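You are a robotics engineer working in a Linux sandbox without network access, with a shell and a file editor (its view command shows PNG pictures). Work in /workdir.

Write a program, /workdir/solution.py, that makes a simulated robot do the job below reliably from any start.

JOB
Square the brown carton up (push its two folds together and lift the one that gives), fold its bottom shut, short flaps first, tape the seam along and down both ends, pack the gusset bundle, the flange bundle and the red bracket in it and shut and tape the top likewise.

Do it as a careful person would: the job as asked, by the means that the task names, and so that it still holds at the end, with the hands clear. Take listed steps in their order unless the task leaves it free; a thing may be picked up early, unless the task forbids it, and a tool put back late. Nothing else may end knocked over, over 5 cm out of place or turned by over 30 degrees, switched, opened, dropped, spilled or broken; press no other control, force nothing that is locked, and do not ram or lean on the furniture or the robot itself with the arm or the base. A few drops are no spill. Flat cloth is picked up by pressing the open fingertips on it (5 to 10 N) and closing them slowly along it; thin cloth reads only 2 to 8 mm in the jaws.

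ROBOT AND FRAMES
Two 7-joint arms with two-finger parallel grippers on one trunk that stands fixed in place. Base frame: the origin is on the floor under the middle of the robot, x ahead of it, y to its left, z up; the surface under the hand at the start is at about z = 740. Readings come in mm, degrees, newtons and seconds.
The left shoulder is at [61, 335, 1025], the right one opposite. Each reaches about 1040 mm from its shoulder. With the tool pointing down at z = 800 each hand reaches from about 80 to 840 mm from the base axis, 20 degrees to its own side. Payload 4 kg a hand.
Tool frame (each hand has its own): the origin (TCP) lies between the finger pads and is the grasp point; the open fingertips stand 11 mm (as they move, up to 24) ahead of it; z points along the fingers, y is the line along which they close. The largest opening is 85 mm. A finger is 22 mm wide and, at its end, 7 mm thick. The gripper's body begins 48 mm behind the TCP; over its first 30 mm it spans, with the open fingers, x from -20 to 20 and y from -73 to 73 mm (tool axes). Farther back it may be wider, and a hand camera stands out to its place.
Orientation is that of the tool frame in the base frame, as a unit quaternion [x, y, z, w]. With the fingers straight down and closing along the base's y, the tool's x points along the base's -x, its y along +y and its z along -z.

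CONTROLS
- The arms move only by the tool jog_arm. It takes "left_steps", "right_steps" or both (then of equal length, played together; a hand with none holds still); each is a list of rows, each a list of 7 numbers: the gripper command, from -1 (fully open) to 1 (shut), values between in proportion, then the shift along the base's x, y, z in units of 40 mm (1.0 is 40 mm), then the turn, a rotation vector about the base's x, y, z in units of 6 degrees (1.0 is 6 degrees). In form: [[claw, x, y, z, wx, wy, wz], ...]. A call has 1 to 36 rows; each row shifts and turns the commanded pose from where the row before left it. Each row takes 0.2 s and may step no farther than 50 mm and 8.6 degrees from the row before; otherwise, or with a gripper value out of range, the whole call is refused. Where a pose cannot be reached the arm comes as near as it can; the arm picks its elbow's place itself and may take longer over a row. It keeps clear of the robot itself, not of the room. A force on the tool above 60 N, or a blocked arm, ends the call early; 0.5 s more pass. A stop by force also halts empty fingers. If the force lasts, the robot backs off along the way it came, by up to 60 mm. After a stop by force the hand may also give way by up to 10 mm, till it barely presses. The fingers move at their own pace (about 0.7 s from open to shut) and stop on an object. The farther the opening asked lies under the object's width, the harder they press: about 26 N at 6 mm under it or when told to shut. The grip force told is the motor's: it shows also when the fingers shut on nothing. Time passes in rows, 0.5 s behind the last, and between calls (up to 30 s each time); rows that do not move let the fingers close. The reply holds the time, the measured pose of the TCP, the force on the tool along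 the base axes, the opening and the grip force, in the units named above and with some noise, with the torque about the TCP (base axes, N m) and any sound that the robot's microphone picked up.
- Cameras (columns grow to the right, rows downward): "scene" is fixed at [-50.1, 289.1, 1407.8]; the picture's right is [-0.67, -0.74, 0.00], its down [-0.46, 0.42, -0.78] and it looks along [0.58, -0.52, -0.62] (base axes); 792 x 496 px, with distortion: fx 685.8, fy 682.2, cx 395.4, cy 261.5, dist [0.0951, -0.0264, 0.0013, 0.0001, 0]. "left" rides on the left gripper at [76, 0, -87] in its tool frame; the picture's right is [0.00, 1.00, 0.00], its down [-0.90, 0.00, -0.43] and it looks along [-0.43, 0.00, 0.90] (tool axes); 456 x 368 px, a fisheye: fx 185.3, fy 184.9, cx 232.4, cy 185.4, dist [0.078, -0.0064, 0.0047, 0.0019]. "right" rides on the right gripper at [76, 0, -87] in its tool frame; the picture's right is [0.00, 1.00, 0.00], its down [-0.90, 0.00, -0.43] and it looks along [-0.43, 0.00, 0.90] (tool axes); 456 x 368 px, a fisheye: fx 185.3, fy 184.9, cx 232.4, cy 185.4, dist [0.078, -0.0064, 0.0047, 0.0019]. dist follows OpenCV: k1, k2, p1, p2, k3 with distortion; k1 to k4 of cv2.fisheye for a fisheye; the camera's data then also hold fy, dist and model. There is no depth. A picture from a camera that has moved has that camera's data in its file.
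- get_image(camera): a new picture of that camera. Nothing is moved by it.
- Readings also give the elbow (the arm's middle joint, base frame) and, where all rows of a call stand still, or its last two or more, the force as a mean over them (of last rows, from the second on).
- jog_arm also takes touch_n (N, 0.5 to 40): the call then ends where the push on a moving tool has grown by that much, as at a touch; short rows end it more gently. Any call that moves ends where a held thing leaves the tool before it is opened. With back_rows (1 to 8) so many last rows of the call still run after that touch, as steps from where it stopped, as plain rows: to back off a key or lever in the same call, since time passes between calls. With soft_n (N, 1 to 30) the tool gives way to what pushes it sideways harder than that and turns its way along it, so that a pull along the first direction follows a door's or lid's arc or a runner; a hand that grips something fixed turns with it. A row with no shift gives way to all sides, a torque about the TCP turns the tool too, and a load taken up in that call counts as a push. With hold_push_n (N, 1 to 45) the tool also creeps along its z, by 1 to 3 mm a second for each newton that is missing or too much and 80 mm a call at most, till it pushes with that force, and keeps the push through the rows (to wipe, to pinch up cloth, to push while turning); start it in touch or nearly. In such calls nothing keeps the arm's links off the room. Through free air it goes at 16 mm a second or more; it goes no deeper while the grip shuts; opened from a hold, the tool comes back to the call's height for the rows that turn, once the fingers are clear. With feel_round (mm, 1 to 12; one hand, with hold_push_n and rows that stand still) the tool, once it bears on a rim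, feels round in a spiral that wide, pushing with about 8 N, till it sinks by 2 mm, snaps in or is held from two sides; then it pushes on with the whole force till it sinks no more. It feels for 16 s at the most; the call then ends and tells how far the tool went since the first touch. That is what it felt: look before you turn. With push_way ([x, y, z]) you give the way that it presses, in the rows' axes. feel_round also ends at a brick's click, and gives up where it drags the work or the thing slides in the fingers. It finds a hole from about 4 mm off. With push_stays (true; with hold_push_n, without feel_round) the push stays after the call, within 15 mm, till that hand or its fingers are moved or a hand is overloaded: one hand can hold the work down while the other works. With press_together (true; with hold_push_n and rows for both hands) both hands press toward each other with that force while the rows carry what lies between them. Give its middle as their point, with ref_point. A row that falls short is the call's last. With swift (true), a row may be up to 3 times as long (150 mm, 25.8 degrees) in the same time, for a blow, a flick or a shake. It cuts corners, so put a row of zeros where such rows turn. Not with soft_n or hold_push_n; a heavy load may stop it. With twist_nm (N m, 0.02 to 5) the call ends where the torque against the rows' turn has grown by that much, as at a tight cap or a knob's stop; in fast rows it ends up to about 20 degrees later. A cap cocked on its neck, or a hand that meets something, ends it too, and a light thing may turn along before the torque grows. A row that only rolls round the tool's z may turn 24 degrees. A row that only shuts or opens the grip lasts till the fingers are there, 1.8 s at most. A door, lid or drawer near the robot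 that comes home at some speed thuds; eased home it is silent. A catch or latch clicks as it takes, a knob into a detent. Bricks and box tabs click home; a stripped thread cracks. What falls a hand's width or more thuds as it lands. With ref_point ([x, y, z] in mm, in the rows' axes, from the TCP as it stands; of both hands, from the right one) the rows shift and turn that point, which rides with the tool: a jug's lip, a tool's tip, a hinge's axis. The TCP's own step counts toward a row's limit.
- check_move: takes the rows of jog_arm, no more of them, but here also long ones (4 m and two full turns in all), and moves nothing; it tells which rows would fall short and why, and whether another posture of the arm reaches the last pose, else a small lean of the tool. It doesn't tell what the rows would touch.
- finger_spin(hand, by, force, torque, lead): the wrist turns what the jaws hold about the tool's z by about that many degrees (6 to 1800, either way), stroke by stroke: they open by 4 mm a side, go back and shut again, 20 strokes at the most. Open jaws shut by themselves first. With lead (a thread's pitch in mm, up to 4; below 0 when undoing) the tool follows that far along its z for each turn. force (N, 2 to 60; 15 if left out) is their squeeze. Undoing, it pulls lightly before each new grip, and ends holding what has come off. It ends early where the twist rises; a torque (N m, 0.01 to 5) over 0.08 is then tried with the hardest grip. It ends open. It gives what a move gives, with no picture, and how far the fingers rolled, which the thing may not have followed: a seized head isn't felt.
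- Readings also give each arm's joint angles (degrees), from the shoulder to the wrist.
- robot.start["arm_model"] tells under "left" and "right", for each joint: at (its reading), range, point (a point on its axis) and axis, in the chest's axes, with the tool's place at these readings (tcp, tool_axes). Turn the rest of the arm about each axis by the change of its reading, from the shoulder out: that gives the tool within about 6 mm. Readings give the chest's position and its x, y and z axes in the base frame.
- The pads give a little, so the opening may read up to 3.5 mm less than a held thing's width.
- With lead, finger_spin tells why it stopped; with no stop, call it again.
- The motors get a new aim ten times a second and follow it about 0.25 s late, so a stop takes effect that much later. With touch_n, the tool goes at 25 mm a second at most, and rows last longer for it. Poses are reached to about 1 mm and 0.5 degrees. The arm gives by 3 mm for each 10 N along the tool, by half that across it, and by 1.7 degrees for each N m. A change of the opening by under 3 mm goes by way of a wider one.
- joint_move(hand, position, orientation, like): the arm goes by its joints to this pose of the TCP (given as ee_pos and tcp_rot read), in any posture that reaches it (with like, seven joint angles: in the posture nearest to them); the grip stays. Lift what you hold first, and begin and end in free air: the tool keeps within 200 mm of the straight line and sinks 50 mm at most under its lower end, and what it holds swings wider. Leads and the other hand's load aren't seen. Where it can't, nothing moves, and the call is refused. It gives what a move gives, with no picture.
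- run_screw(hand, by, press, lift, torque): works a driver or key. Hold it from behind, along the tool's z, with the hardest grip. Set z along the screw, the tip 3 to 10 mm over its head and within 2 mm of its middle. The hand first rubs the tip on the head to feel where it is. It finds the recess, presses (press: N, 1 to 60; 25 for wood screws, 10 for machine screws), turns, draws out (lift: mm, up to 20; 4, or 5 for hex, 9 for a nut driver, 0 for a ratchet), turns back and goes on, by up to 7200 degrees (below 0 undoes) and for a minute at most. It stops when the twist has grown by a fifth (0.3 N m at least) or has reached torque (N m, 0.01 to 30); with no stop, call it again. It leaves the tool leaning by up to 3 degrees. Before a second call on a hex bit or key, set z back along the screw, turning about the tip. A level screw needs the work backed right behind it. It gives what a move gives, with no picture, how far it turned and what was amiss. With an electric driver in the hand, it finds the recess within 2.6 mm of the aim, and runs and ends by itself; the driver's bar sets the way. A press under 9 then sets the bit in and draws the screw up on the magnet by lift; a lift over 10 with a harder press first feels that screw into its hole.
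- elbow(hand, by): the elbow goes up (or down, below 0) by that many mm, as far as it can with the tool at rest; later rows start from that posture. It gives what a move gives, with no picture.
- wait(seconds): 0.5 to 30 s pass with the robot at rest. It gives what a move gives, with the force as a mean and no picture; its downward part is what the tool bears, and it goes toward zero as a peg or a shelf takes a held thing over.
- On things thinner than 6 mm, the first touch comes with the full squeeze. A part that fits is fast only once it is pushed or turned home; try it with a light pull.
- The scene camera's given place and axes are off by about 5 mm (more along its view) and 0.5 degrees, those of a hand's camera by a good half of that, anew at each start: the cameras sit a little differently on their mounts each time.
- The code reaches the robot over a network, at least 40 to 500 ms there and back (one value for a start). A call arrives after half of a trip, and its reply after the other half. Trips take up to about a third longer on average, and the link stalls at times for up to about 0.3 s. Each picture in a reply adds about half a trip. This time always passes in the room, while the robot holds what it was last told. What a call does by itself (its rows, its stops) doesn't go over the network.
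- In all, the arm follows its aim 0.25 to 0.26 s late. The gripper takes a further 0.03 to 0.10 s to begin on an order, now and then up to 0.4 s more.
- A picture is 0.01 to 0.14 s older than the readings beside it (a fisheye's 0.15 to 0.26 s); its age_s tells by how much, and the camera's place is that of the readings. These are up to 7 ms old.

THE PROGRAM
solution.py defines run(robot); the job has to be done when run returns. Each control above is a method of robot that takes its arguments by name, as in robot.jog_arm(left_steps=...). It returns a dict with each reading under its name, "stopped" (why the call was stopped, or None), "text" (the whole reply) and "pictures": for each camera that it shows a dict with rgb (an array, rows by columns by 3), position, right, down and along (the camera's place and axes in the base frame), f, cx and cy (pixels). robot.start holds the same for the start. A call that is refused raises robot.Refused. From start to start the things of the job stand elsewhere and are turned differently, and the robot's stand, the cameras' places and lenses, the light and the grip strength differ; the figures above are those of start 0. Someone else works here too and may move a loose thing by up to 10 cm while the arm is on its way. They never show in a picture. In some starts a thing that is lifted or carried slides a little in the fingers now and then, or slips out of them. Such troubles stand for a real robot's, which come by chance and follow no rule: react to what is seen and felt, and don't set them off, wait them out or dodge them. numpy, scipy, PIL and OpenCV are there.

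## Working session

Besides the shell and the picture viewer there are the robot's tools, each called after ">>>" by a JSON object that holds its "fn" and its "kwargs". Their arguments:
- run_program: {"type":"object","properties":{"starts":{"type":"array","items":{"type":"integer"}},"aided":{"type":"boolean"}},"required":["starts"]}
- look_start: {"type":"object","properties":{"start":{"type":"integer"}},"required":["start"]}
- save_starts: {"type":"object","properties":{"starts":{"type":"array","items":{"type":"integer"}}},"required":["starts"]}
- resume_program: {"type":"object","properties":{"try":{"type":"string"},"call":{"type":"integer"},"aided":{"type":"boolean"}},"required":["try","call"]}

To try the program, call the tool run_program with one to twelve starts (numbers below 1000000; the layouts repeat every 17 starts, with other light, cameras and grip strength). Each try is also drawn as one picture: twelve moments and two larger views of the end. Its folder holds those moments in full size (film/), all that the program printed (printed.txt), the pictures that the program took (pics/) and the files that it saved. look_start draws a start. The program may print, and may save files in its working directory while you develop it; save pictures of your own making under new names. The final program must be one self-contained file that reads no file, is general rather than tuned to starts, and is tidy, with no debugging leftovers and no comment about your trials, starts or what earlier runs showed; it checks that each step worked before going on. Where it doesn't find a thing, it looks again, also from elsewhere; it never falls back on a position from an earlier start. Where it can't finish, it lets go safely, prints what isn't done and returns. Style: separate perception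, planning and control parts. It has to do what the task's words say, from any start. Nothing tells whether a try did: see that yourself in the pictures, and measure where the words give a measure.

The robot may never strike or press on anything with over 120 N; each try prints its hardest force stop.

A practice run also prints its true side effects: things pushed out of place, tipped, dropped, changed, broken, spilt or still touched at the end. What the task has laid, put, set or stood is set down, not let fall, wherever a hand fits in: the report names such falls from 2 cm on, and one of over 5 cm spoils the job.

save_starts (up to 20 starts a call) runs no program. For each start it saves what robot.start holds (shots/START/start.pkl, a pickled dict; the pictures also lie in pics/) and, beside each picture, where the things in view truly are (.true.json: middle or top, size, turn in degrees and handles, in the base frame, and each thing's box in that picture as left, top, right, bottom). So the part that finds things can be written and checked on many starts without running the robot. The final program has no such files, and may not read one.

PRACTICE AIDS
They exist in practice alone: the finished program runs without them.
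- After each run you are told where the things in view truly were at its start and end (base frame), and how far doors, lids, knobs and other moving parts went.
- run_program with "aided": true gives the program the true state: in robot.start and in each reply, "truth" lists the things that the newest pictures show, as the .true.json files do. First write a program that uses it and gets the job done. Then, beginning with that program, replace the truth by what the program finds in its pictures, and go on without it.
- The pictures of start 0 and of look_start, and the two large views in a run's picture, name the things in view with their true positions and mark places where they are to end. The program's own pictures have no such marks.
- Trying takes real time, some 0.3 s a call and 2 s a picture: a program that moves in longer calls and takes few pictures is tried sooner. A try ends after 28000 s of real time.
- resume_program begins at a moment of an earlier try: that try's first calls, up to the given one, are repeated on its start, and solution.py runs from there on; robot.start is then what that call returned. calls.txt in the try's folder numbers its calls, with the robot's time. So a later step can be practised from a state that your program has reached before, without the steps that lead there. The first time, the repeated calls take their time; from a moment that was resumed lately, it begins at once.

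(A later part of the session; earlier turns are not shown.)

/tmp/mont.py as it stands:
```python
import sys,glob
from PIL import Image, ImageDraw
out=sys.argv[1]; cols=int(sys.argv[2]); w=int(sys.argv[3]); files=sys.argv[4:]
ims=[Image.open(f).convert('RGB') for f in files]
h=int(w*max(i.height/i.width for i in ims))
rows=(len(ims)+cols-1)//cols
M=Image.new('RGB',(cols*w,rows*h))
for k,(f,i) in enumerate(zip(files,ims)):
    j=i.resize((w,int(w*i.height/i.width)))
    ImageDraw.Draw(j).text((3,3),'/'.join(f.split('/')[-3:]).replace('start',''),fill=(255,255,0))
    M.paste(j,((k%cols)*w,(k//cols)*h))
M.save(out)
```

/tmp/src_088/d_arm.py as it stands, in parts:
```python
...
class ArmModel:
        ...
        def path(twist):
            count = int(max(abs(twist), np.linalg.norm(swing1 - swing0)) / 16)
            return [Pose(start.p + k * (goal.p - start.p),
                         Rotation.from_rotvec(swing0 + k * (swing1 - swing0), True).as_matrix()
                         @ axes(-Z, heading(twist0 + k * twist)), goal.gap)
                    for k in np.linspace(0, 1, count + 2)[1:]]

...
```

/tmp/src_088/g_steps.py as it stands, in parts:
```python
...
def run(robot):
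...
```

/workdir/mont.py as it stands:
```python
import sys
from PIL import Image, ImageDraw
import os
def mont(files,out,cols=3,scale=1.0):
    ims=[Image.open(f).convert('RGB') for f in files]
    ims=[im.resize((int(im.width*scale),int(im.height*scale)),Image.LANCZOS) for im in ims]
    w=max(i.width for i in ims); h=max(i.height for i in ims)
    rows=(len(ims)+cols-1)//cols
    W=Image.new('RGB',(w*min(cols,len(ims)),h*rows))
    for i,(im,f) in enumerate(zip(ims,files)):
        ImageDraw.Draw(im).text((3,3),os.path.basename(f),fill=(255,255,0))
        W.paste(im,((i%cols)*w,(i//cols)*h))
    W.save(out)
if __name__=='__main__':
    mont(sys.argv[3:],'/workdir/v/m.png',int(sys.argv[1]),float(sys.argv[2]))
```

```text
truly, at the start (base frame, mm): brown carton middle [501.0, -230.0, 742.0], turned -95.0 degrees; gusset bundle middle [507.0, 219.0, 754.0], turned -172.0 degrees; brown carton inside top [459.0, -226.0, 818.0], turned -95.0 degrees; flange bundle middle [521.0, 125.0, 757.0], turned -172.0 degrees; red bracket middle [534.0, 31.0, 763.0], turned -172.0 degrees; green goods tray middle [521.0, 125.0, 745.0], turned -172.0 degrees; brown carton back wall middle [487.0, -379.0, 751.0], turned to 178.0 degrees (shut 90.0, open 0.0); brown carton right wall middle [484.0, -414.0, 744.0], turned to 2.0 degrees (shut 90.0, open 0.0); brown carton back bottom flap middle [401.0, -372.0, 751.0], turned to 0.0 degrees (shut 90.0, open 0.0); brown carton back top flap middle [573.0, -387.0, 751.0], turned to 0.0 degrees (shut 90.0, open 0.0); brown carton right bottom flap middle [402.0, -407.0, 744.0], turned to -0.0 degrees (shut 90.0, open 0.0); brown carton right top flap middle [566.0, -421.0, 744.0], turned to -0.0 degrees (shut 90.0, open 0.0);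 red tape gun middle [498.0, -612.0, 769.0], turned 10.0 degrees; brown carton front bottom flap middle [415.0, -222.0, 742.0], turned to 0.0 degrees (shut 90.0, open 0.0); brown carton front top flap middle [587.0, -237.0, 742.0], turned to 0.0 degrees (shut 90.0, open 0.0); brown carton left wall middle [504.0, -195.0, 748.0], turned to 2.0 degrees (shut 90.0, open 0.0)
truly, at the end (base frame, mm): brown carton middle [476.0, -281.0, 790.0], turned -141.0 degrees; red tape gun middle [484.0, -614.0, 769.0], turned 6.0 degrees; green goods tray middle [521.0, 125.0, 745.0], turned -172.0 degrees; black plug middle [543.0, -845.0, 749.0], turned -90.0 degrees; brown carton left top flap middle [485.0, -175.0, 834.0], turned to 90.0 degrees (shut 90.0, open 0.0); brown carton back top flap middle [402.0, -192.0, 838.0], turned to 90.3 degrees (shut 90.0, open 0.0); black hose middle [408.0, -895.0, 744.0]; brown carton back wall middle [378.0, -162.0, 790.0], turned to 90.6 degrees (shut 90.0, open 0.0); brown carton left wall middle [514.0, -151.0, 790.0], turned to 89.4 degrees (shut 90.0, open 0.0); brown carton right top flap middle [369.0, -267.0, 834.0], turned to 90.0 degrees (shut 90.0, open 0.0)
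truly, parts that move: brown carton back wall turns from 90 (shut) to 0 (open) degrees: 178 at the start, 45 to 178 on the way, 90.6 at the end; brown carton right wall turns from 90 (shut) to 0 (open) degrees: 2 at the start, 2 to 135 on the way, 89.4 at the end; brown carton back bottom flap turns from 90 (shut) to 0 (open) degrees: 0 at the start, 0 to 90.7 on the way, 90 at the end; brown carton back top flap turns from 90 (shut) to 0 (open) degrees: 0 at the start, -0.3 to 90.3 on the way, 90.3 at the end; brown carton right bottom flap turns from 90 (shut) to 0 (open) degrees: -0 at the start, -0 to 158.3 on the way, 89.7 at the end; brown carton right top flap turns from 90 (shut) to 0 (open) degrees: -0 at the start, -0 to 143.2 on the way, 90 at the end; brown carton front bottom flap turns from 90 (shut) to 0 (open) degrees: 0 at the start, 0 to 90.7 on the way, 90 at the end; brown carton front top flap turns from 90 (shut) to 0 (open) degrees: 0 at the start, -2.3 to 90.3 on the way, 90.3 at the end
Trying to tape the bottom: the tape gun has slipped out of the hand.
Not yet done: tape the bottom.
Trying to tape the bottom: the tape gun is no longer where it was seen.
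Not yet done: tape the bottom.
Not yet done: turn it over.
Not yet done: turn it over.
Not yet done: turn it over.
Not yet done: turn it over.
Not yet done: turn it over.
The red bracket has slipped out of the hand.
Not yet done: pack the red bracket.
Trying to tape the top: a hand was stopped (stopped in row 32 (right hand): the held thing left the tool; the commanded pose is now the measured one).
The carton is packed, shut and taped.

start 230: the program ran to its end; ended at 1198 s after 390 calls; force stops 0; side effects: none; picture: runs/088_start230/film.png
truly, at the start (base frame, mm): brown carton middle [435.0, -123.0, 742.0], turned -110.0 degrees; gusset bundle middle [365.0, 288.0, 754.0], turned -141.0 degrees; brown carton inside top [395.0, -109.0, 818.0], turned -110.0 degrees; flange bundle middle [424.0, 215.0, 757.0], turned -141.0 degrees; red bracket middle [484.0, 141.0, 763.0], turned -141.0 degrees; brown carton left top flap middle [524.0, -118.0, 748.0], turned to 0.0 degrees (shut 90.0, open 0.0); green goods tray middle [424.0, 215.0, 745.0], turned -141.0 degrees; brown carton front top flap middle [516.0, -152.0, 742.0], turned to 0.0 degrees (shut 90.0, open 0.0); brown carton left wall middle [446.0, -90.0, 748.0], turned to 2.0 degrees (shut 90.0, open 0.0); brown carton back top flap middle [466.0, -293.0, 751.0], turned to 0.0 degrees (shut 90.0, open 0.0); brown carton back wall middle [384.0, -264.0, 751.0], turned to 178.0 degrees (shut 90.0, open 0.0); brown carton left bottom flap middle [369.0, -62.0, 748.0], turned to 0.0 degrees (shut 90.0, open 0.0); brown carton right top flap middle [450.0, -325.0, 744.0], turned to -0.0 degrees (shut 90.0, open 0.0); brown carton front bottom flap middle [353.0, -94.0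, 742.0], turned to 0.0 degrees (shut 90.0, open 0.0); brown carton right wall middle [372.0, -297.0, 744.0], turned to 2.0 degrees (shut 90.0, open 0.0); brown carton back bottom flap middle [303.0, -235.0, 751.0], turned to 0.0 degrees (shut 90.0, open 0.0)
truly, at the end (base frame, mm): brown carton middle [475.0, -280.0, 790.0], turned -141.0 degrees; brown carton left top flap middle [483.0, -174.0, 834.0], turned to 90.0 degrees (shut 90.0, open 0.0); brown carton right top flap middle [369.0, -266.0, 834.0], turned to 90.0 degrees (shut 90.0, open 0.0); brown carton back top flap middle [402.0, -190.0, 838.0], turned to 90.3 degrees (shut 90.0, open 0.0); brown carton front top flap middle [451.0, -250.0, 838.0], turned to 90.3 degrees (shut 90.0, open 0.0); brown carton right wall middle [339.0, -290.0, 790.0], turned to 89.8 degrees (shut 90.0, open 0.0); brown carton left wall middle [513.0, -150.0, 790.0], turned to 89.8 degrees (shut 90.0, open 0.0); brown carton back wall middle [378.0, -161.0, 790.0], turned to 90.2 degrees (shut 90.0, open 0.0); carton leaflet middle [797.0, -21.0, 873.0], turned -84.0 degrees; red tape gun middle [513.0, -492.0, 769.0], turned -21.0 degrees
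truly, parts that move: brown carton left top flap turns from 90 (shut) to 0 (open) degrees: 0 at the start, 0 to 142.1 on the way, 90 at the end; brown carton front top flap turns from 90 (shut) to 0 (open) degrees: 0 at the start, -4.1 to 90.3 on the way, 90.3 at the end; brown carton left wall turns from 90 (shut) to 0 (open) degrees: 2 at the start, 2 to 135 on the way, 89.8 at the end; brown carton back top flap turns from 90 (shut) to 0 (open) degrees: 0 at the start, 0 to 90.3 on the way, 90.3 at the end; brown carton back wall turns from 90 (shut) to 0 (open) degrees: 178 at the start, 45 to 178 on the way, 90.2 at the end; brown carton left bottom flap turns from 90 (shut) to 0 (open) degrees: 0 at the start, 0 to 158.7 on the way, 89.7 at the end; brown carton right top flap turns from 90 (shut) to 0 (open) degrees: -0 at the start, -0 to 144.7 on the way, 90 at the end; brown carton front bottom flap turns from 90 (shut) to 0 (open) degrees: 0 at the start, 0 to 90.8 on the way, 90 at the end
Not yet done: stand it bottom up.
The carton is packed, shut and taped.

start 231: the program ran to its end; ended at 1034 s after 366 calls; force stops 0; side effects: none; picture: runs/088_start231/film.png
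truly, at the start (base frame, mm): brown carton middle [458.0, -94.0, 742.0], turned -76.0 degrees; gusset bundle middle [661.0, 127.0, 754.0], turned 86.0 degrees; brown carton inside top [417.0, -104.0, 818.0], turned -76.0 degrees; flange bundle middle [567.0, 133.0, 757.0], turned 86.0 degrees; red bracket middle [472.0, 140.0, 763.0], turned 86.0 degrees; brown carton back wall middle [494.0, -240.0, 751.0], turned to 178.0 degrees (shut 90.0, open 0.0); brown carton back bottom flap middle [410.0, -260.0, 751.0], turned to 0.0 degrees (shut 90.0, open 0.0); brown carton back top flap middle [578.0, -219.0, 751.0], turned to 0.0 degrees (shut 90.0, open 0.0); brown carton front bottom flap middle [374.0, -115.0, 742.0], turned to 0.0 degrees (shut 90.0, open 0.0); brown carton front top flap middle [542.0, -73.0, 742.0], turned to 0.0 degrees (shut 90.0, open 0.0); brown carton left wall middle [450.0, -60.0, 748.0], turned to 2.0 degrees (shut 90.0, open 0.0); carton leaflet middle [754.0, -243.0, 873.0], turned -85.0 degrees; brown carton left bottom flap middle [369.0, -80.0, 748.0], turned to 0.0 degrees (shut 90.0, open 0.0); brown carton left top flap middle [530.0, -40.0, 748.0], turned to 0.0 degrees (shut 90.0, open 0.0); red tape gun middle [450.0, -487.0, 769.0], turned 13.0 degrees; green goods tray middle [567.0, 133.0, 745.0], turned 86.0 degrees
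truly, at the end (base frame, mm): brown carton middle [474.0, -281.0, 790.0], turned -141.0 degrees; brown carton right top flap middle [369.0, -268.0, 834.0], turned to 90.0 degrees (shut 90.0, open 0.0); brown carton left top flap middle [483.0, -175.0, 834.0], turned to 90.0 degrees (shut 90.0, open 0.0); brown carton back top flap middle [402.0, -191.0, 838.0], turned to 90.3 degrees (shut 90.0, open 0.0); brown carton front top flap middle [450.0, -251.0, 838.0], turned to 90.3 degrees (shut 90.0, open 0.0); brown carton right wall middle [339.0, -292.0, 790.0], turned to 90.0 degrees (shut 90.0, open 0.0); brown carton left wall middle [513.0, -151.0, 790.0], turned to 90.0 degrees (shut 90.0, open 0.0); brown carton back wall middle [378.0, -162.0, 790.0], turned to 90.0 degrees (shut 90.0, open 0.0); brown carton back bottom flap middle [402.0, -191.0, 742.0], turned to 90.0 degrees (shut 90.0, open 0.0); carton leaflet middle [754.0, -243.0, 873.0], turned -85.0 degrees; red tape gun middle [437.0, -489.0, 769.0], turned 13.0 degrees; green goods tray middle [567.0, 133.0, 745.0], turned 86.0 degrees
truly, parts that move: brown carton back wall turns from 90 (shut) to 0 (open) degrees: 178 at the start, 45 to 178 on the way, 90 at the end; brown carton back bottom flap turns from 90 (shut) to 0 (open) degrees: 0 at the start, 0 to 90.8 on the way, 90 at the end; brown carton back top flap turns from 90 (shut) to 0 (open) degrees: 0 at the start, -0.3 to 90.3 on the way, 90.3 at the end; brown carton front bottom flap turns from 90 (shut) to 0 (open) degrees: 0 at the start, 0 to 90.7 on the way, 90 at the end; brown carton front top flap turns from 90 (shut) to 0 (open) degrees: 0 at the start, -1.5 to 90.3 on the way, 90.3 at the end; brown carton left wall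 turns from 90 (shut) to 0 (open) degrees: 2 at the start, 2 to 135 on the way, 90 at the end; brown carton left bottom flap turns from 90 (shut) to 0 (open) degrees: 0 at the start, 0 to 158.8 on the way, 89.7 at the end; brown carton left top flap turns from 90 (shut) to 0 (open) degrees: 0 at the start, 0 to 142.4 on the way, 90 at the end
The carton is packed, shut and taped.

start 232: the program ran to its end; ended at 1053 s after 387 calls; force stops 0; side effects: none; picture: runs/088_start232/film.png
truly, at the start (base frame, mm): brown carton middle [533.0, -165.0, 742.0], turned -83.0 degrees; gusset bundle middle [536.0, 22.0, 754.0], turned -3.0 degrees; brown carton inside top [491.0, -170.0, 818.0], turned -83.0 degrees; flange bundle middle [541.0, 117.0, 757.0], turned -3.0 degrees; red bracket middle [545.0, 212.0, 763.0], turned -3.0 degrees; green goods tray middle [541.0, 117.0, 745.0], turned -3.0 degrees; brown carton back bottom flap middle [465.0, -324.0, 751.0], turned to 0.0 degrees (shut 90.0, open 0.0); brown carton right bottom flap middle [472.0, -359.0, 744.0], turned to -0.0 degrees (shut 90.0, open 0.0); brown carton back wall middle [550.0, -314.0, 751.0], turned to 178.0 degrees (shut 90.0, open 0.0); brown carton front bottom flap middle [447.0, -175.0, 742.0], turned to 0.0 degrees (shut 90.0, open 0.0); brown carton left bottom flap middle [447.0, -140.0, 748.0], turned to 0.0 degrees (shut 90.0, open 0.0); brown carton back top flap middle [636.0, -304.0, 751.0], turned to -0.0 degrees (shut 90.0, open 0.0); brown carton left wall middle [529.0, -131.0, 748.0], turned to 2.0 degrees (shut 90.0, open 0.0); brown carton left top flap middle [611.0, -121.0, 748.0], turned to 0.0 degrees (shut 90.0, open 0.0); brown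 carton front top flap middle [619.0, -155.0, 742.0], turned to 0.0 degrees (shut 90.0, open 0.0); carton leaflet middle [805.0, -285.0, 873.0], turned -101.0 degrees
truly, at the end (base frame, mm): brown carton middle [475.0, -280.0, 790.0], turned -140.0 degrees; brown carton right top flap middle [370.0, -268.0, 834.0], turned to 90.0 degrees (shut 90.0, open 0.0); brown carton left top flap middle [483.0, -173.0, 834.0], turned to 90.0 degrees (shut 90.0, open 0.0); brown carton back top flap middle [402.0, -191.0, 838.0], turned to 90.3 degrees (shut 90.0, open 0.0); brown carton front top flap middle [450.0, -250.0, 838.0], turned to 90.3 degrees (shut 90.0, open 0.0); brown carton right wall middle [340.0, -292.0, 790.0], turned to 90.2 degrees (shut 90.0, open 0.0); brown carton left wall middle [512.0, -149.0, 790.0], turned to 90.2 degrees (shut 90.0, open 0.0); brown carton back wall middle [377.0, -161.0, 790.0], turned to 89.8 degrees (shut 90.0, open 0.0); green goods tray middle [541.0, 117.0, 745.0], turned -3.0 degrees; carton leaflet middle [811.0, -286.0, 873.0], turned -100.0 degrees
truly, parts that move: brown carton back bottom flap turns from 90 (shut) to 0 (open) degrees: 0 at the start, 0 to 90.6 on the way, 90 at the end; brown carton right bottom flap turns from 90 (shut) to 0 (open) degrees: -0 at the start, -0 to 157.8 on the way, 89.7 at the end; brown carton back wall turns from 90 (shut) to 0 (open) degrees: 178 at the start, 45 to 178 on the way, 89.8 at the end; brown carton front bottom flap turns from 90 (shut) to 0 (open) degrees: 0 at the start, 0 to 90.7 on the way, 90 at the end; brown carton left bottom flap turns from 90 (shut) to 0 (open) degrees: 0 at the start, 0 to 156.2 on the way, 89.7 at the end; brown carton back top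 flap turns from 90 (shut) to 0 (open) degrees: -0 at the start, -1.3 to 90.3 on the way, 90.3 at the end; brown carton left wall turns from 90 (shut) to 0 (open) degrees: 2 at the start, 2 to 135 on the way, 90.2 at the end; brown carton left top flap turns from 90 (shut) to 0 (open) degrees: 0 at the start, 0 to 143.3 on the way, 90 at the end
Trying to square the carton up: there was no room for the fingers beside a fold.
Not yet done: square the carton up.
The carton is packed, shut and taped.

start 233: the program ran to its end; ended at 1046 s after 388 calls; force stops 0; side effects: none; picture: runs/088_start233/film.png
truly, at the start (base frame, mm): brown carton middle [366.0, -110.0, 742.0], turned -75.0 degrees; gusset bundle middle [629.0, 166.0, 754.0], turned 96.0 degrees; brown carton inside top [325.0, -121.0, 818.0], turned -75.0 degrees; flange bundle middle [534.0, 156.0, 757.0], turned 96.0 degrees; red bracket middle [440.0, 145.0, 763.0], turned 96.0 degrees; brown carton back top flap middle [487.0, -234.0, 751.0], turned to 0.0 degrees (shut 90.0, open 0.0); brown carton back wall middle [404.0, -256.0, 751.0], turned to 178.0 degrees (shut 90.0, open 0.0); brown carton back bottom flap middle [320.0, -277.0, 751.0], turned to 0.0 degrees (shut 90.0, open 0.0); carton leaflet middle [733.0, -210.0, 873.0], turned -110.0 degrees; brown carton front top flap middle [449.0, -89.0, 742.0], turned to 0.0 degrees (shut 90.0, open 0.0); brown carton left top flap middle [437.0, -56.0, 748.0], turned to 0.0 degrees (shut 90.0, open 0.0); brown carton left wall middle [357.0, -76.0, 748.0], turned to 2.0 degrees (shut 90.0, open 0.0); brown carton front bottom flap middle [282.0, -132.0, 742.0], turned to 0.0 degrees (shut 90.0, open 0.0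); green goods tray middle [534.0, 156.0, 745.0], turned 96.0 degrees; brown carton left bottom flap middle [277.0, -97.0, 748.0], turned to 0.0 degrees (shut 90.0, open 0.0); red tape gun middle [484.0, -625.0, 769.0], turned 1.0 degrees
truly, at the end (base frame, mm): brown carton middle [476.0, -280.0, 790.0], turned -140.0 degrees; brown carton right top flap middle [369.0, -268.0, 834.0], turned to 90.0 degrees (shut 90.0, open 0.0); brown carton left top flap middle [483.0, -175.0, 834.0], turned to 90.0 degrees (shut 90.0, open 0.0); brown carton front top flap middle [451.0, -251.0, 838.0], turned to 90.3 degrees (shut 90.0, open 0.0); brown carton back top flap middle [401.0, -192.0, 838.0], turned to 90.3 degrees (shut 90.0, open 0.0); brown carton right wall middle [340.0, -293.0, 790.0], turned to 89.3 degrees (shut 90.0, open 0.0); brown carton left wall middle [512.0, -150.0, 790.0], turned to 89.3 degrees (shut 90.0, open 0.0); brown carton back wall middle [377.0, -163.0, 790.0], turned to 90.7 degrees (shut 90.0, open 0.0); carton leaflet middle [733.0, -210.0, 873.0], turned -110.0 degrees; green goods tray middle [534.0, 156.0, 745.0], turned 96.0 degrees
truly, parts that move: brown carton back top flap turns from 90 (shut) to 0 (open) degrees: 0 at the start, -0.3 to 90.3 on the way, 90.3 at the end; brown carton back wall turns from 90 (shut) to 0 (open) degrees: 178 at the start, 45 to 178 on the way, 90.7 at the end; brown carton back bottom flap turns from 90 (shut) to 0 (open) degrees: 0 at the start, 0 to 90.6 on the way, 90 at the end; brown carton front top flap turns from 90 (shut) to 0 (open) degrees: 0 at the start, -3.3 to 90.3 on the way, 90.3 at the end; brown carton left top flap turns from 90 (shut) to 0 (open) degrees: 0 at the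 start, 0 to 142.3 on the way, 90 at the end; brown carton left wall turns from 90 (shut) to 0 (open) degrees: 2 at the start, 2 to 135 on the way, 89.3 at the end; brown carton front bottom flap turns from 90 (shut) to 0 (open) degrees: 0 at the start, 0 to 90.7 on the way, 90 at the end; brown carton left bottom flap turns from 90 (shut) to 0 (open) degrees: 0 at the start, 0 to 157.4 on the way, 89.7 at the end
The carton is packed, shut and taped.

start 234: the program ran to its end; ended at 1142 s after 371 calls; force stops 0; side effects: none; picture: runs/088_start234/film.png
truly, at the start (base frame, mm): brown carton middle [414.0, -178.0, 742.0], turned -90.0 degrees; gusset bundle middle [397.0, 185.0, 754.0], turned -138.0 degrees; brown carton inside top [372.0, -178.0, 818.0], turned -90.0 degrees; flange bundle middle [461.0, 115.0, 757.0], turned -138.0 degrees; red bracket middle [526.0, 45.0, 763.0], turned -138.0 degrees; green goods tray middle [461.0, 115.0, 745.0], turned -138.0 degrees; brown carton back top flap middle [501.0, -328.0, 751.0], turned to 0.0 degrees (shut 90.0, open 0.0); brown carton back wall middle [414.0, -328.0, 751.0], turned to 178.0 degrees (shut 90.0, open 0.0); brown carton front top flap middle [500.0, -178.0, 742.0], turned to 0.0 degrees (shut 90.0, open 0.0); brown carton left top flap middle [496.0, -143.0, 748.0], turned to 0.0 degrees (shut 90.0, open 0.0); brown carton right top flap middle [497.0, -363.0, 744.0], turned to -0.0 degrees (shut 90.0, open 0.0); brown carton left wall middle [414.0, -143.0, 748.0], turned to 2.0 degrees (shut 90.0, open 0.0); brown carton right wall middle [414.0, -363.0, 744.0], turned to 2.0 degrees (shut 90.0, open 0.0); brown carton back bottom flap middle [328.0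, -328.0, 751.0], turned to 0.0 degrees (shut 90.0, open 0.0); brown carton front bottom flap middle [328.0, -178.0, 742.0], turned to 0.0 degrees (shut 90.0, open 0.0); brown carton left bottom flap middle [331.0, -143.0, 748.0], turned to 0.0 degrees (shut 90.0, open 0.0)
truly, at the end (base frame, mm): brown carton middle [479.0, -279.0, 790.0], turned -141.0 degrees; brown carton right top flap middle [374.0, -265.0, 834.0], turned to 90.0 degrees (shut 90.0, open 0.0); brown carton left top flap middle [488.0, -173.0, 834.0], turned to 90.0 degrees (shut 90.0, open 0.0); brown carton back top flap middle [407.0, -189.0, 838.0], turned to 90.3 degrees (shut 90.0, open 0.0); brown carton front top flap middle [455.0, -249.0, 838.0], turned to 90.3 degrees (shut 90.0, open 0.0); brown carton right wall middle [344.0, -289.0, 790.0], turned to 90.0 degrees (shut 90.0, open 0.0); brown carton left wall middle [518.0, -149.0, 790.0], turned to 90.0 degrees (shut 90.0, open 0.0); brown carton back wall middle [383.0, -159.0, 790.0], turned to 90.0 degrees (shut 90.0, open 0.0); carton leaflet middle [782.0, -172.0, 873.0], turned -95.0 degrees; green goods tray middle [461.0, 115.0, 745.0], turned -138.0 degrees
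truly, parts that move: brown carton back top flap turns from 90 (shut) to 0 (open) degrees: 0 at the start, -0.1 to 90.4 on the way, 90.3 at the end; brown carton back wall turns from 90 (shut) to 0 (open) degrees: 178 at the start, 45 to 178 on the way, 90 at the end; brown carton front top flap turns from 90 (shut) to 0 (open) degrees: 0 at the start, -2.5 to 90.4 on the way, 90.3 at the end; brown carton left top flap turns from 90 (shut) to 0 (open) degrees: 0 at the start, 0 to 144.8 on the way, 90 at the end; brown carton right top flap turns from 90 (shut) to 0 (open) degrees: -0 at the start, -0 to 142.3 on the way, 90 at the end; brown carton left wall turns from 90 (shut) to 0 (open) degrees: 2 at the start, 2 to 135 on the way, 90 at the end; brown carton right wall turns from 90 (shut) to 0 (open) degrees: 2 at the start, 2 to 135 on the way, 90 at the end; brown carton back bottom flap turns from 90 (shut) to 0 (open) degrees: 0 at the start, 0 to 90.7 on the way, 90 at the end
The carton is packed, shut and taped.
```

```bash
cd /workdir && S="220 224 225 226 227 228 229 230 231 232 233 234" && python3 /tmp/mont.py /tmp/e088.png 4 480 $(for n in $S; do ls runs/088_start$n/film/11_* | head -1; done) && python3 /tmp/mont.py /tmp/h088.png 6 330 $(for n in $S; do ls runs/088_start$n/pics/*.png | tail -2; done); ls runs/088_start229/pics | grep png | tr '\n' ' '
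```

```text
000_left.png 000_right.png 000_scene.png 006_right.png 011_left.png 012_right.png 029_right.png 036_left.png 037_right.png 055_right.png 059_left.png 060_right.png 072_right.png 074_left.png 075_right.png 086_right.png 091_left.png 092_right.png 105_right.png 110_right.png 118_right.png 120_left.png 131_right.png 134_right.png 137_right.png 139_right.png 142_right.png 146_right.png 148_right.png 154_right.png 158_right.png 160_right.png 163_right.png 168_right.png 175_right.png 177_right.png 185_right.png 188_right.png 200_right.png 205_right.png 211_right.png 213_right.png 221_right.png 224_right.png 228_right.png 235_right.png 237_left.png 246_right.png 291_right.png 298_right.png 303_right.png 304_right.png 309_left.png 310_right.png 312_left.png 313_right.png 318_left.png 319_right.png 333_left.png 334_right.png 344_right.png 348_left.png 349_right.png 363_left.png 364_right.png 375_right.png 380_left.png 381_right.png 395_left.png 396_right.png 406_right.png 412_left.png 413_right.png 422_right.png 427_left.png 428_right.png 440_right.png 446_left.png 447_right.png 460_right.png 463_left.png 468_left.png 474_left.png 483_left.png 484_left.png 486_left.png 489_left.png 496_left.png 505_left.png 506_left.png 509_left.png 513_left.png 519_left.png 525_left.png 526_left.png 529_left.png 532_left.png 539_left.png 548_left.png 549_left.png 553_left.png 554_right.png 563_right.png 566_left.png 567_right.png 577_right.png 580_left.png 581_right.png 591_right.png 595_right.png 601_right.png 604_left.png 612_right.png 657_right.png 658_right.png 662_left.png 663_right.png 665_left.png 666_right.png 671_right.png 675_right.png 681_right.png 683_right.png 690_right.png 
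```

View /tmp/e088.png

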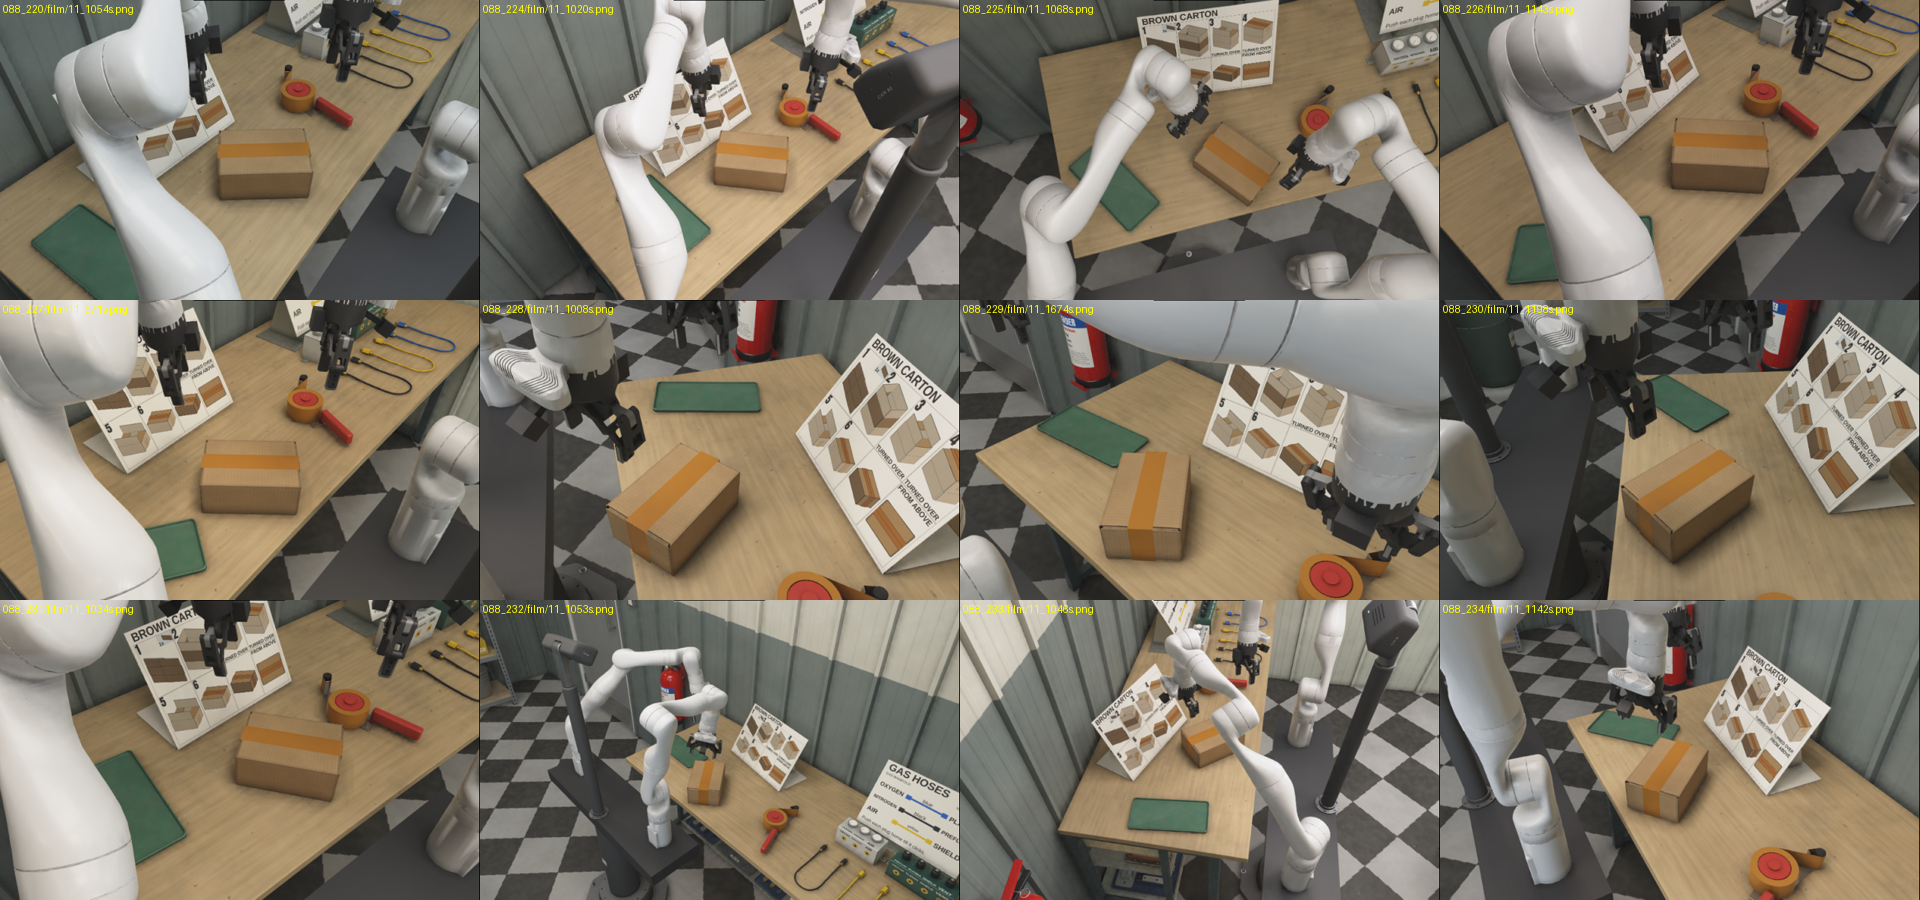

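View /tmp/h088.png

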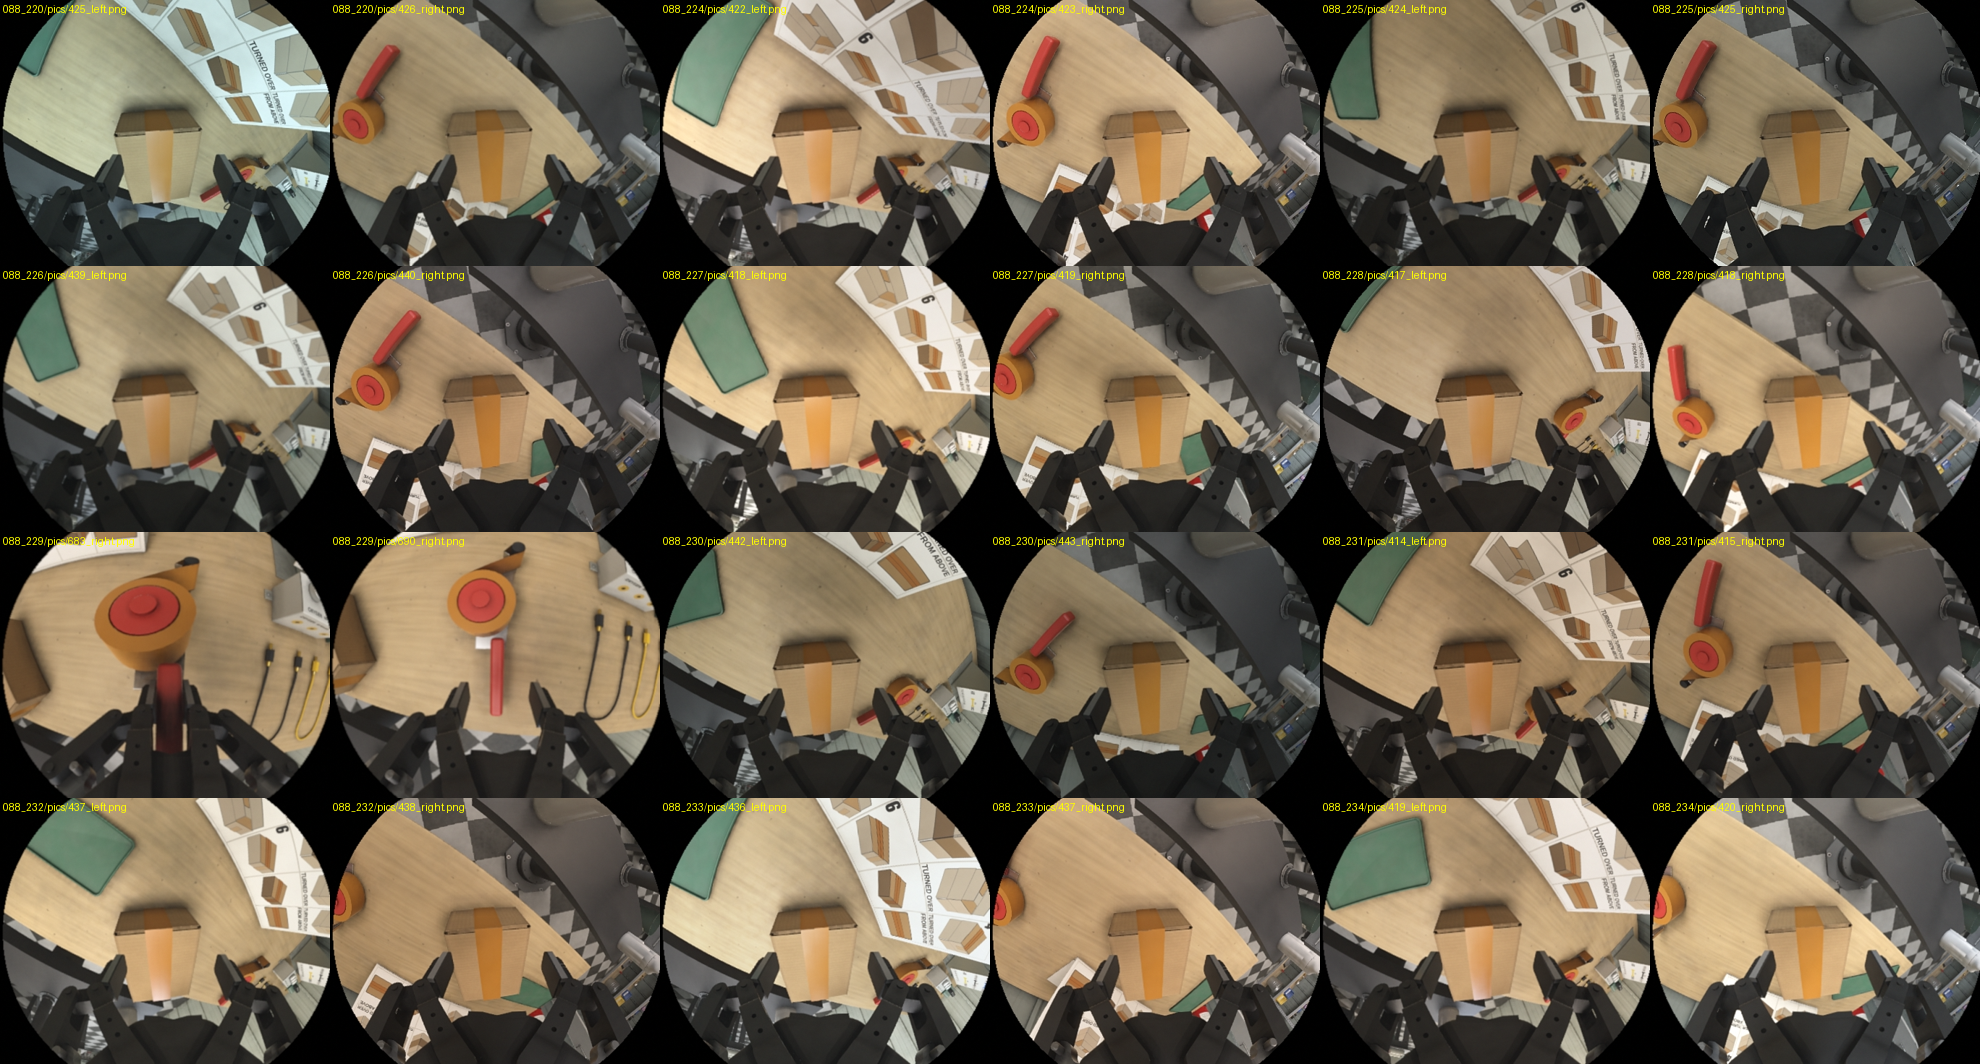

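View /workdir/runs/088_start229/film.png

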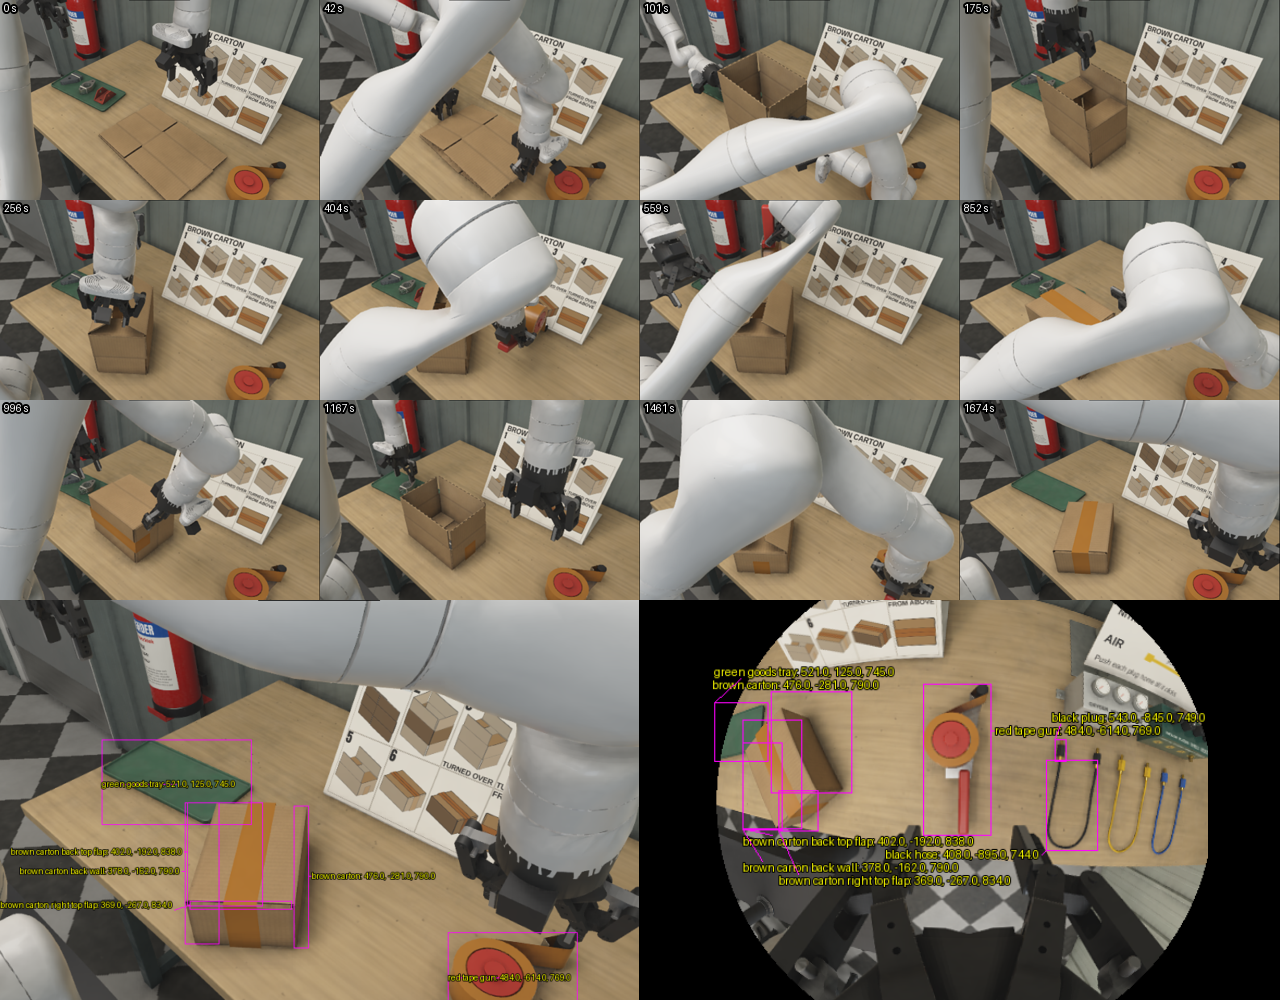

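```bash
cd /workdir && python3 - <<'E'
import glob,os,json,subprocess
S=[220,224,225,226,227,228,229,230,231,232,233,234]
fs=[]
for n in S:
    p=sorted(glob.glob(f'runs/088_start{n}/pics/*.png'))
    names=[os.path.basename(f) for f in p]
    # last pair of successive left pictures = the look into the carton after the last good
    k=[i for i in range(1,len(p)) if 'left' in names[i] and 'left' in names[i-1] and int(names[i][:3])==int(names[i-1][:3])+1]
    fs.append(p[k[-1]])
subprocess.run(['python3','/tmp/mont.py','/tmp/g088.png','4','456']+fs)
E
P=runs/088_start229/pics; python3 /tmp/mont.py /tmp/t229.png 6 320 $P/{303_right,304_right,318_left,319_right,333_left,334_right,344_right,348_left,349_right,363_left,364_right,375_right,380_left,395_left,396_right,406_right,412_left,422_right,427_left,440_right,446_left,460_right,665_left,666_right}.png; grep -n "def turn_over" -B2 -A32 src/g_steps.py; grep -n "def tip" -A40 src/g_steps.py | head -70; sed -n 559,620p src/g_steps.py
```

```text
153-        return self.look_for_carton(Shape(INVERTED), *ON_ITS_SIDE).stance == INVERTED
154-
155:    def turn_over(self):
156-        if self.shape.stance == LYING:
157-            self.stand_up()
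158-        else:
159-            self.carry(lambda: turning_over(self.carton), FOLDING_SPOT)
160-
161-    def is_upright(self):
162-        return self.look_for_carton(Shape(UPRIGHT), shut(INVERTED), shut(LYING)).stance == UPRIGHT
163-
164-    def fold(self, on_flap, start, angle, rest):
165-        """Fold two facing flaps past `rest`, hold them there to set the creases, and let go."""
166-        def steps(first, last):
167-            angles = np.linspace(first, last, int(abs(last - first) / 12) + 2)
168-            return [both_hands(on_flap, self.carton, a) for a in angles]
169-
170-        def plan():
171-            beside = both_hands(on_flap, self.carton, start, 20)
172-            return [lifted(beside, 95), beside, *steps(start, angle)]
173-
174-        beside, *folding = self.reach_carton(plan, FOLDING_SPOT)
175-        self.arms.descend(beside)
176-        self.arms.play(in_turn(folding), speed=60)
177-        self.arms.wait(20)
178-        self.arms.move(in_turn(steps(angle, rest - 10)), speed=60)
179-        self.arms.move(lifted(self.arms.aim, 90), speed=150)
180-
181-    def fold_short(self):
182-        """The top flaps are not pushed as deep as the bottom ones, for the goods lie under them."""
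183-        deepest = 160 if self.shape.stance == INVERTED else 144
184-        self.fold(on_short_flap, np.clip(self.shape.short, 0, 70), deepest, SHORT_REST)
185-
186-    def short_are_folded(self):
187-        shapes = [Shape(self.shape.stance, 90, short) for short in (SHORT_REST, 60, 30, 0)]
277:    def tip_gun_over(self, place, lie):
278-        """Tilt the gun that stands on its edge past its balance, and let it settle face up."""
279-        arms, tipping = self.arms, partial(tipping_gun, place, lie)
280-        way = tipping(arms.model["right"].easiest(tipping, (24, 30, 36, 18), 10))
281-        _, on_roll, *tilting, off_roll = way
282-        arms.prepare({"right": way})
283-        arms.descend({"right": on_roll})
284-        arms.grip("right", 0)
285-        arms.move({"right": tilting}, turn=15)
286-        arms.grip("right", FULL_GAP)
287-        arms.move({"right": off_roll}, speed=40)
288-
289-    def turn_gun_over(self, place):
290-        """Turn the gun that lies face down over, end over end, and leave it where it belongs."""
291-        arms, model = self.arms, self.arms.model["right"]
292-        (on_end, *lifting), flight, laying = way_to_turn_gun(model, place, self.gun_home)
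293-        arms.prepare({"right": [shifted(on_end, 90 * Z)._replace(gap=GUN_GAP), on_end, *lifting,
294-                                *flight, *laying]})
295-        arms.descend({"right": on_end})
296-        self.grip_lightly()
297-        arms.move({"right": lifting}, speed=80)
298-        arms.grip("right", 0)
299-        arms.move({"right": flight}, speed=150, turn=30)
300-        if arms.holds("right"):
301-            arms.move({"right": shifted(laying[0], -50 * Z)}, speed=25, touch_n=2)
302-            arms.grip("right", self.light_gap)
303-            height = arms.aim["right"].p[2]
304-            laying = [shifted(pose, min(0.0, height - pose.p[2]) * Z) for pose in laying]
305-            arms.move({"right": laying}, speed=60)
306-        arms.grip("right", GUN_GAP)
307-        self.gun_near = arms.emptied_over["right"]
308-
309-    def take_gun(self, place, lie):
310-        """Lift the gun by its handle just off the bench. Returns where it lay."""
311-        arms, taking = self.arms, partial(taking_gun, as_if_face_up(place, lie))
312-        slant = arms.model["right"].easiest(taking, (GRIP_SLANT, 10, 0, -12), 12)
313-        arms.prepare({"left": [parked("left", arms.model["right"].wrist(taking(slant)[0]))]})
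314-        arms.prepare({"right": taking(slant)})
315-        found = find_gun_again(arms.view("right"), place)
316-        if not found:
317-            raise Trouble("the tape gun is no longer where it was seen")

    def perform(self, step):
        for _ in range(ATTEMPTS):
            self.attempt(step, step.act)
            if self.attempt(step, step.done):
                return True
            print(f"Not yet done: {step.name}.")
        return False


def run(robot):
    job = Job(robot)
    undone = []
    for step in job.steps():
        if any(earlier.needed for earlier in undone) or not job.perform(step):
            undone.append(step)
    job.arms.rise(*HANDS)
    if undone:
        print("Not done: " + ", ".join(step.name for step in undone) + ".")
    else:
        print("The carton is packed, shut and taped.")
```

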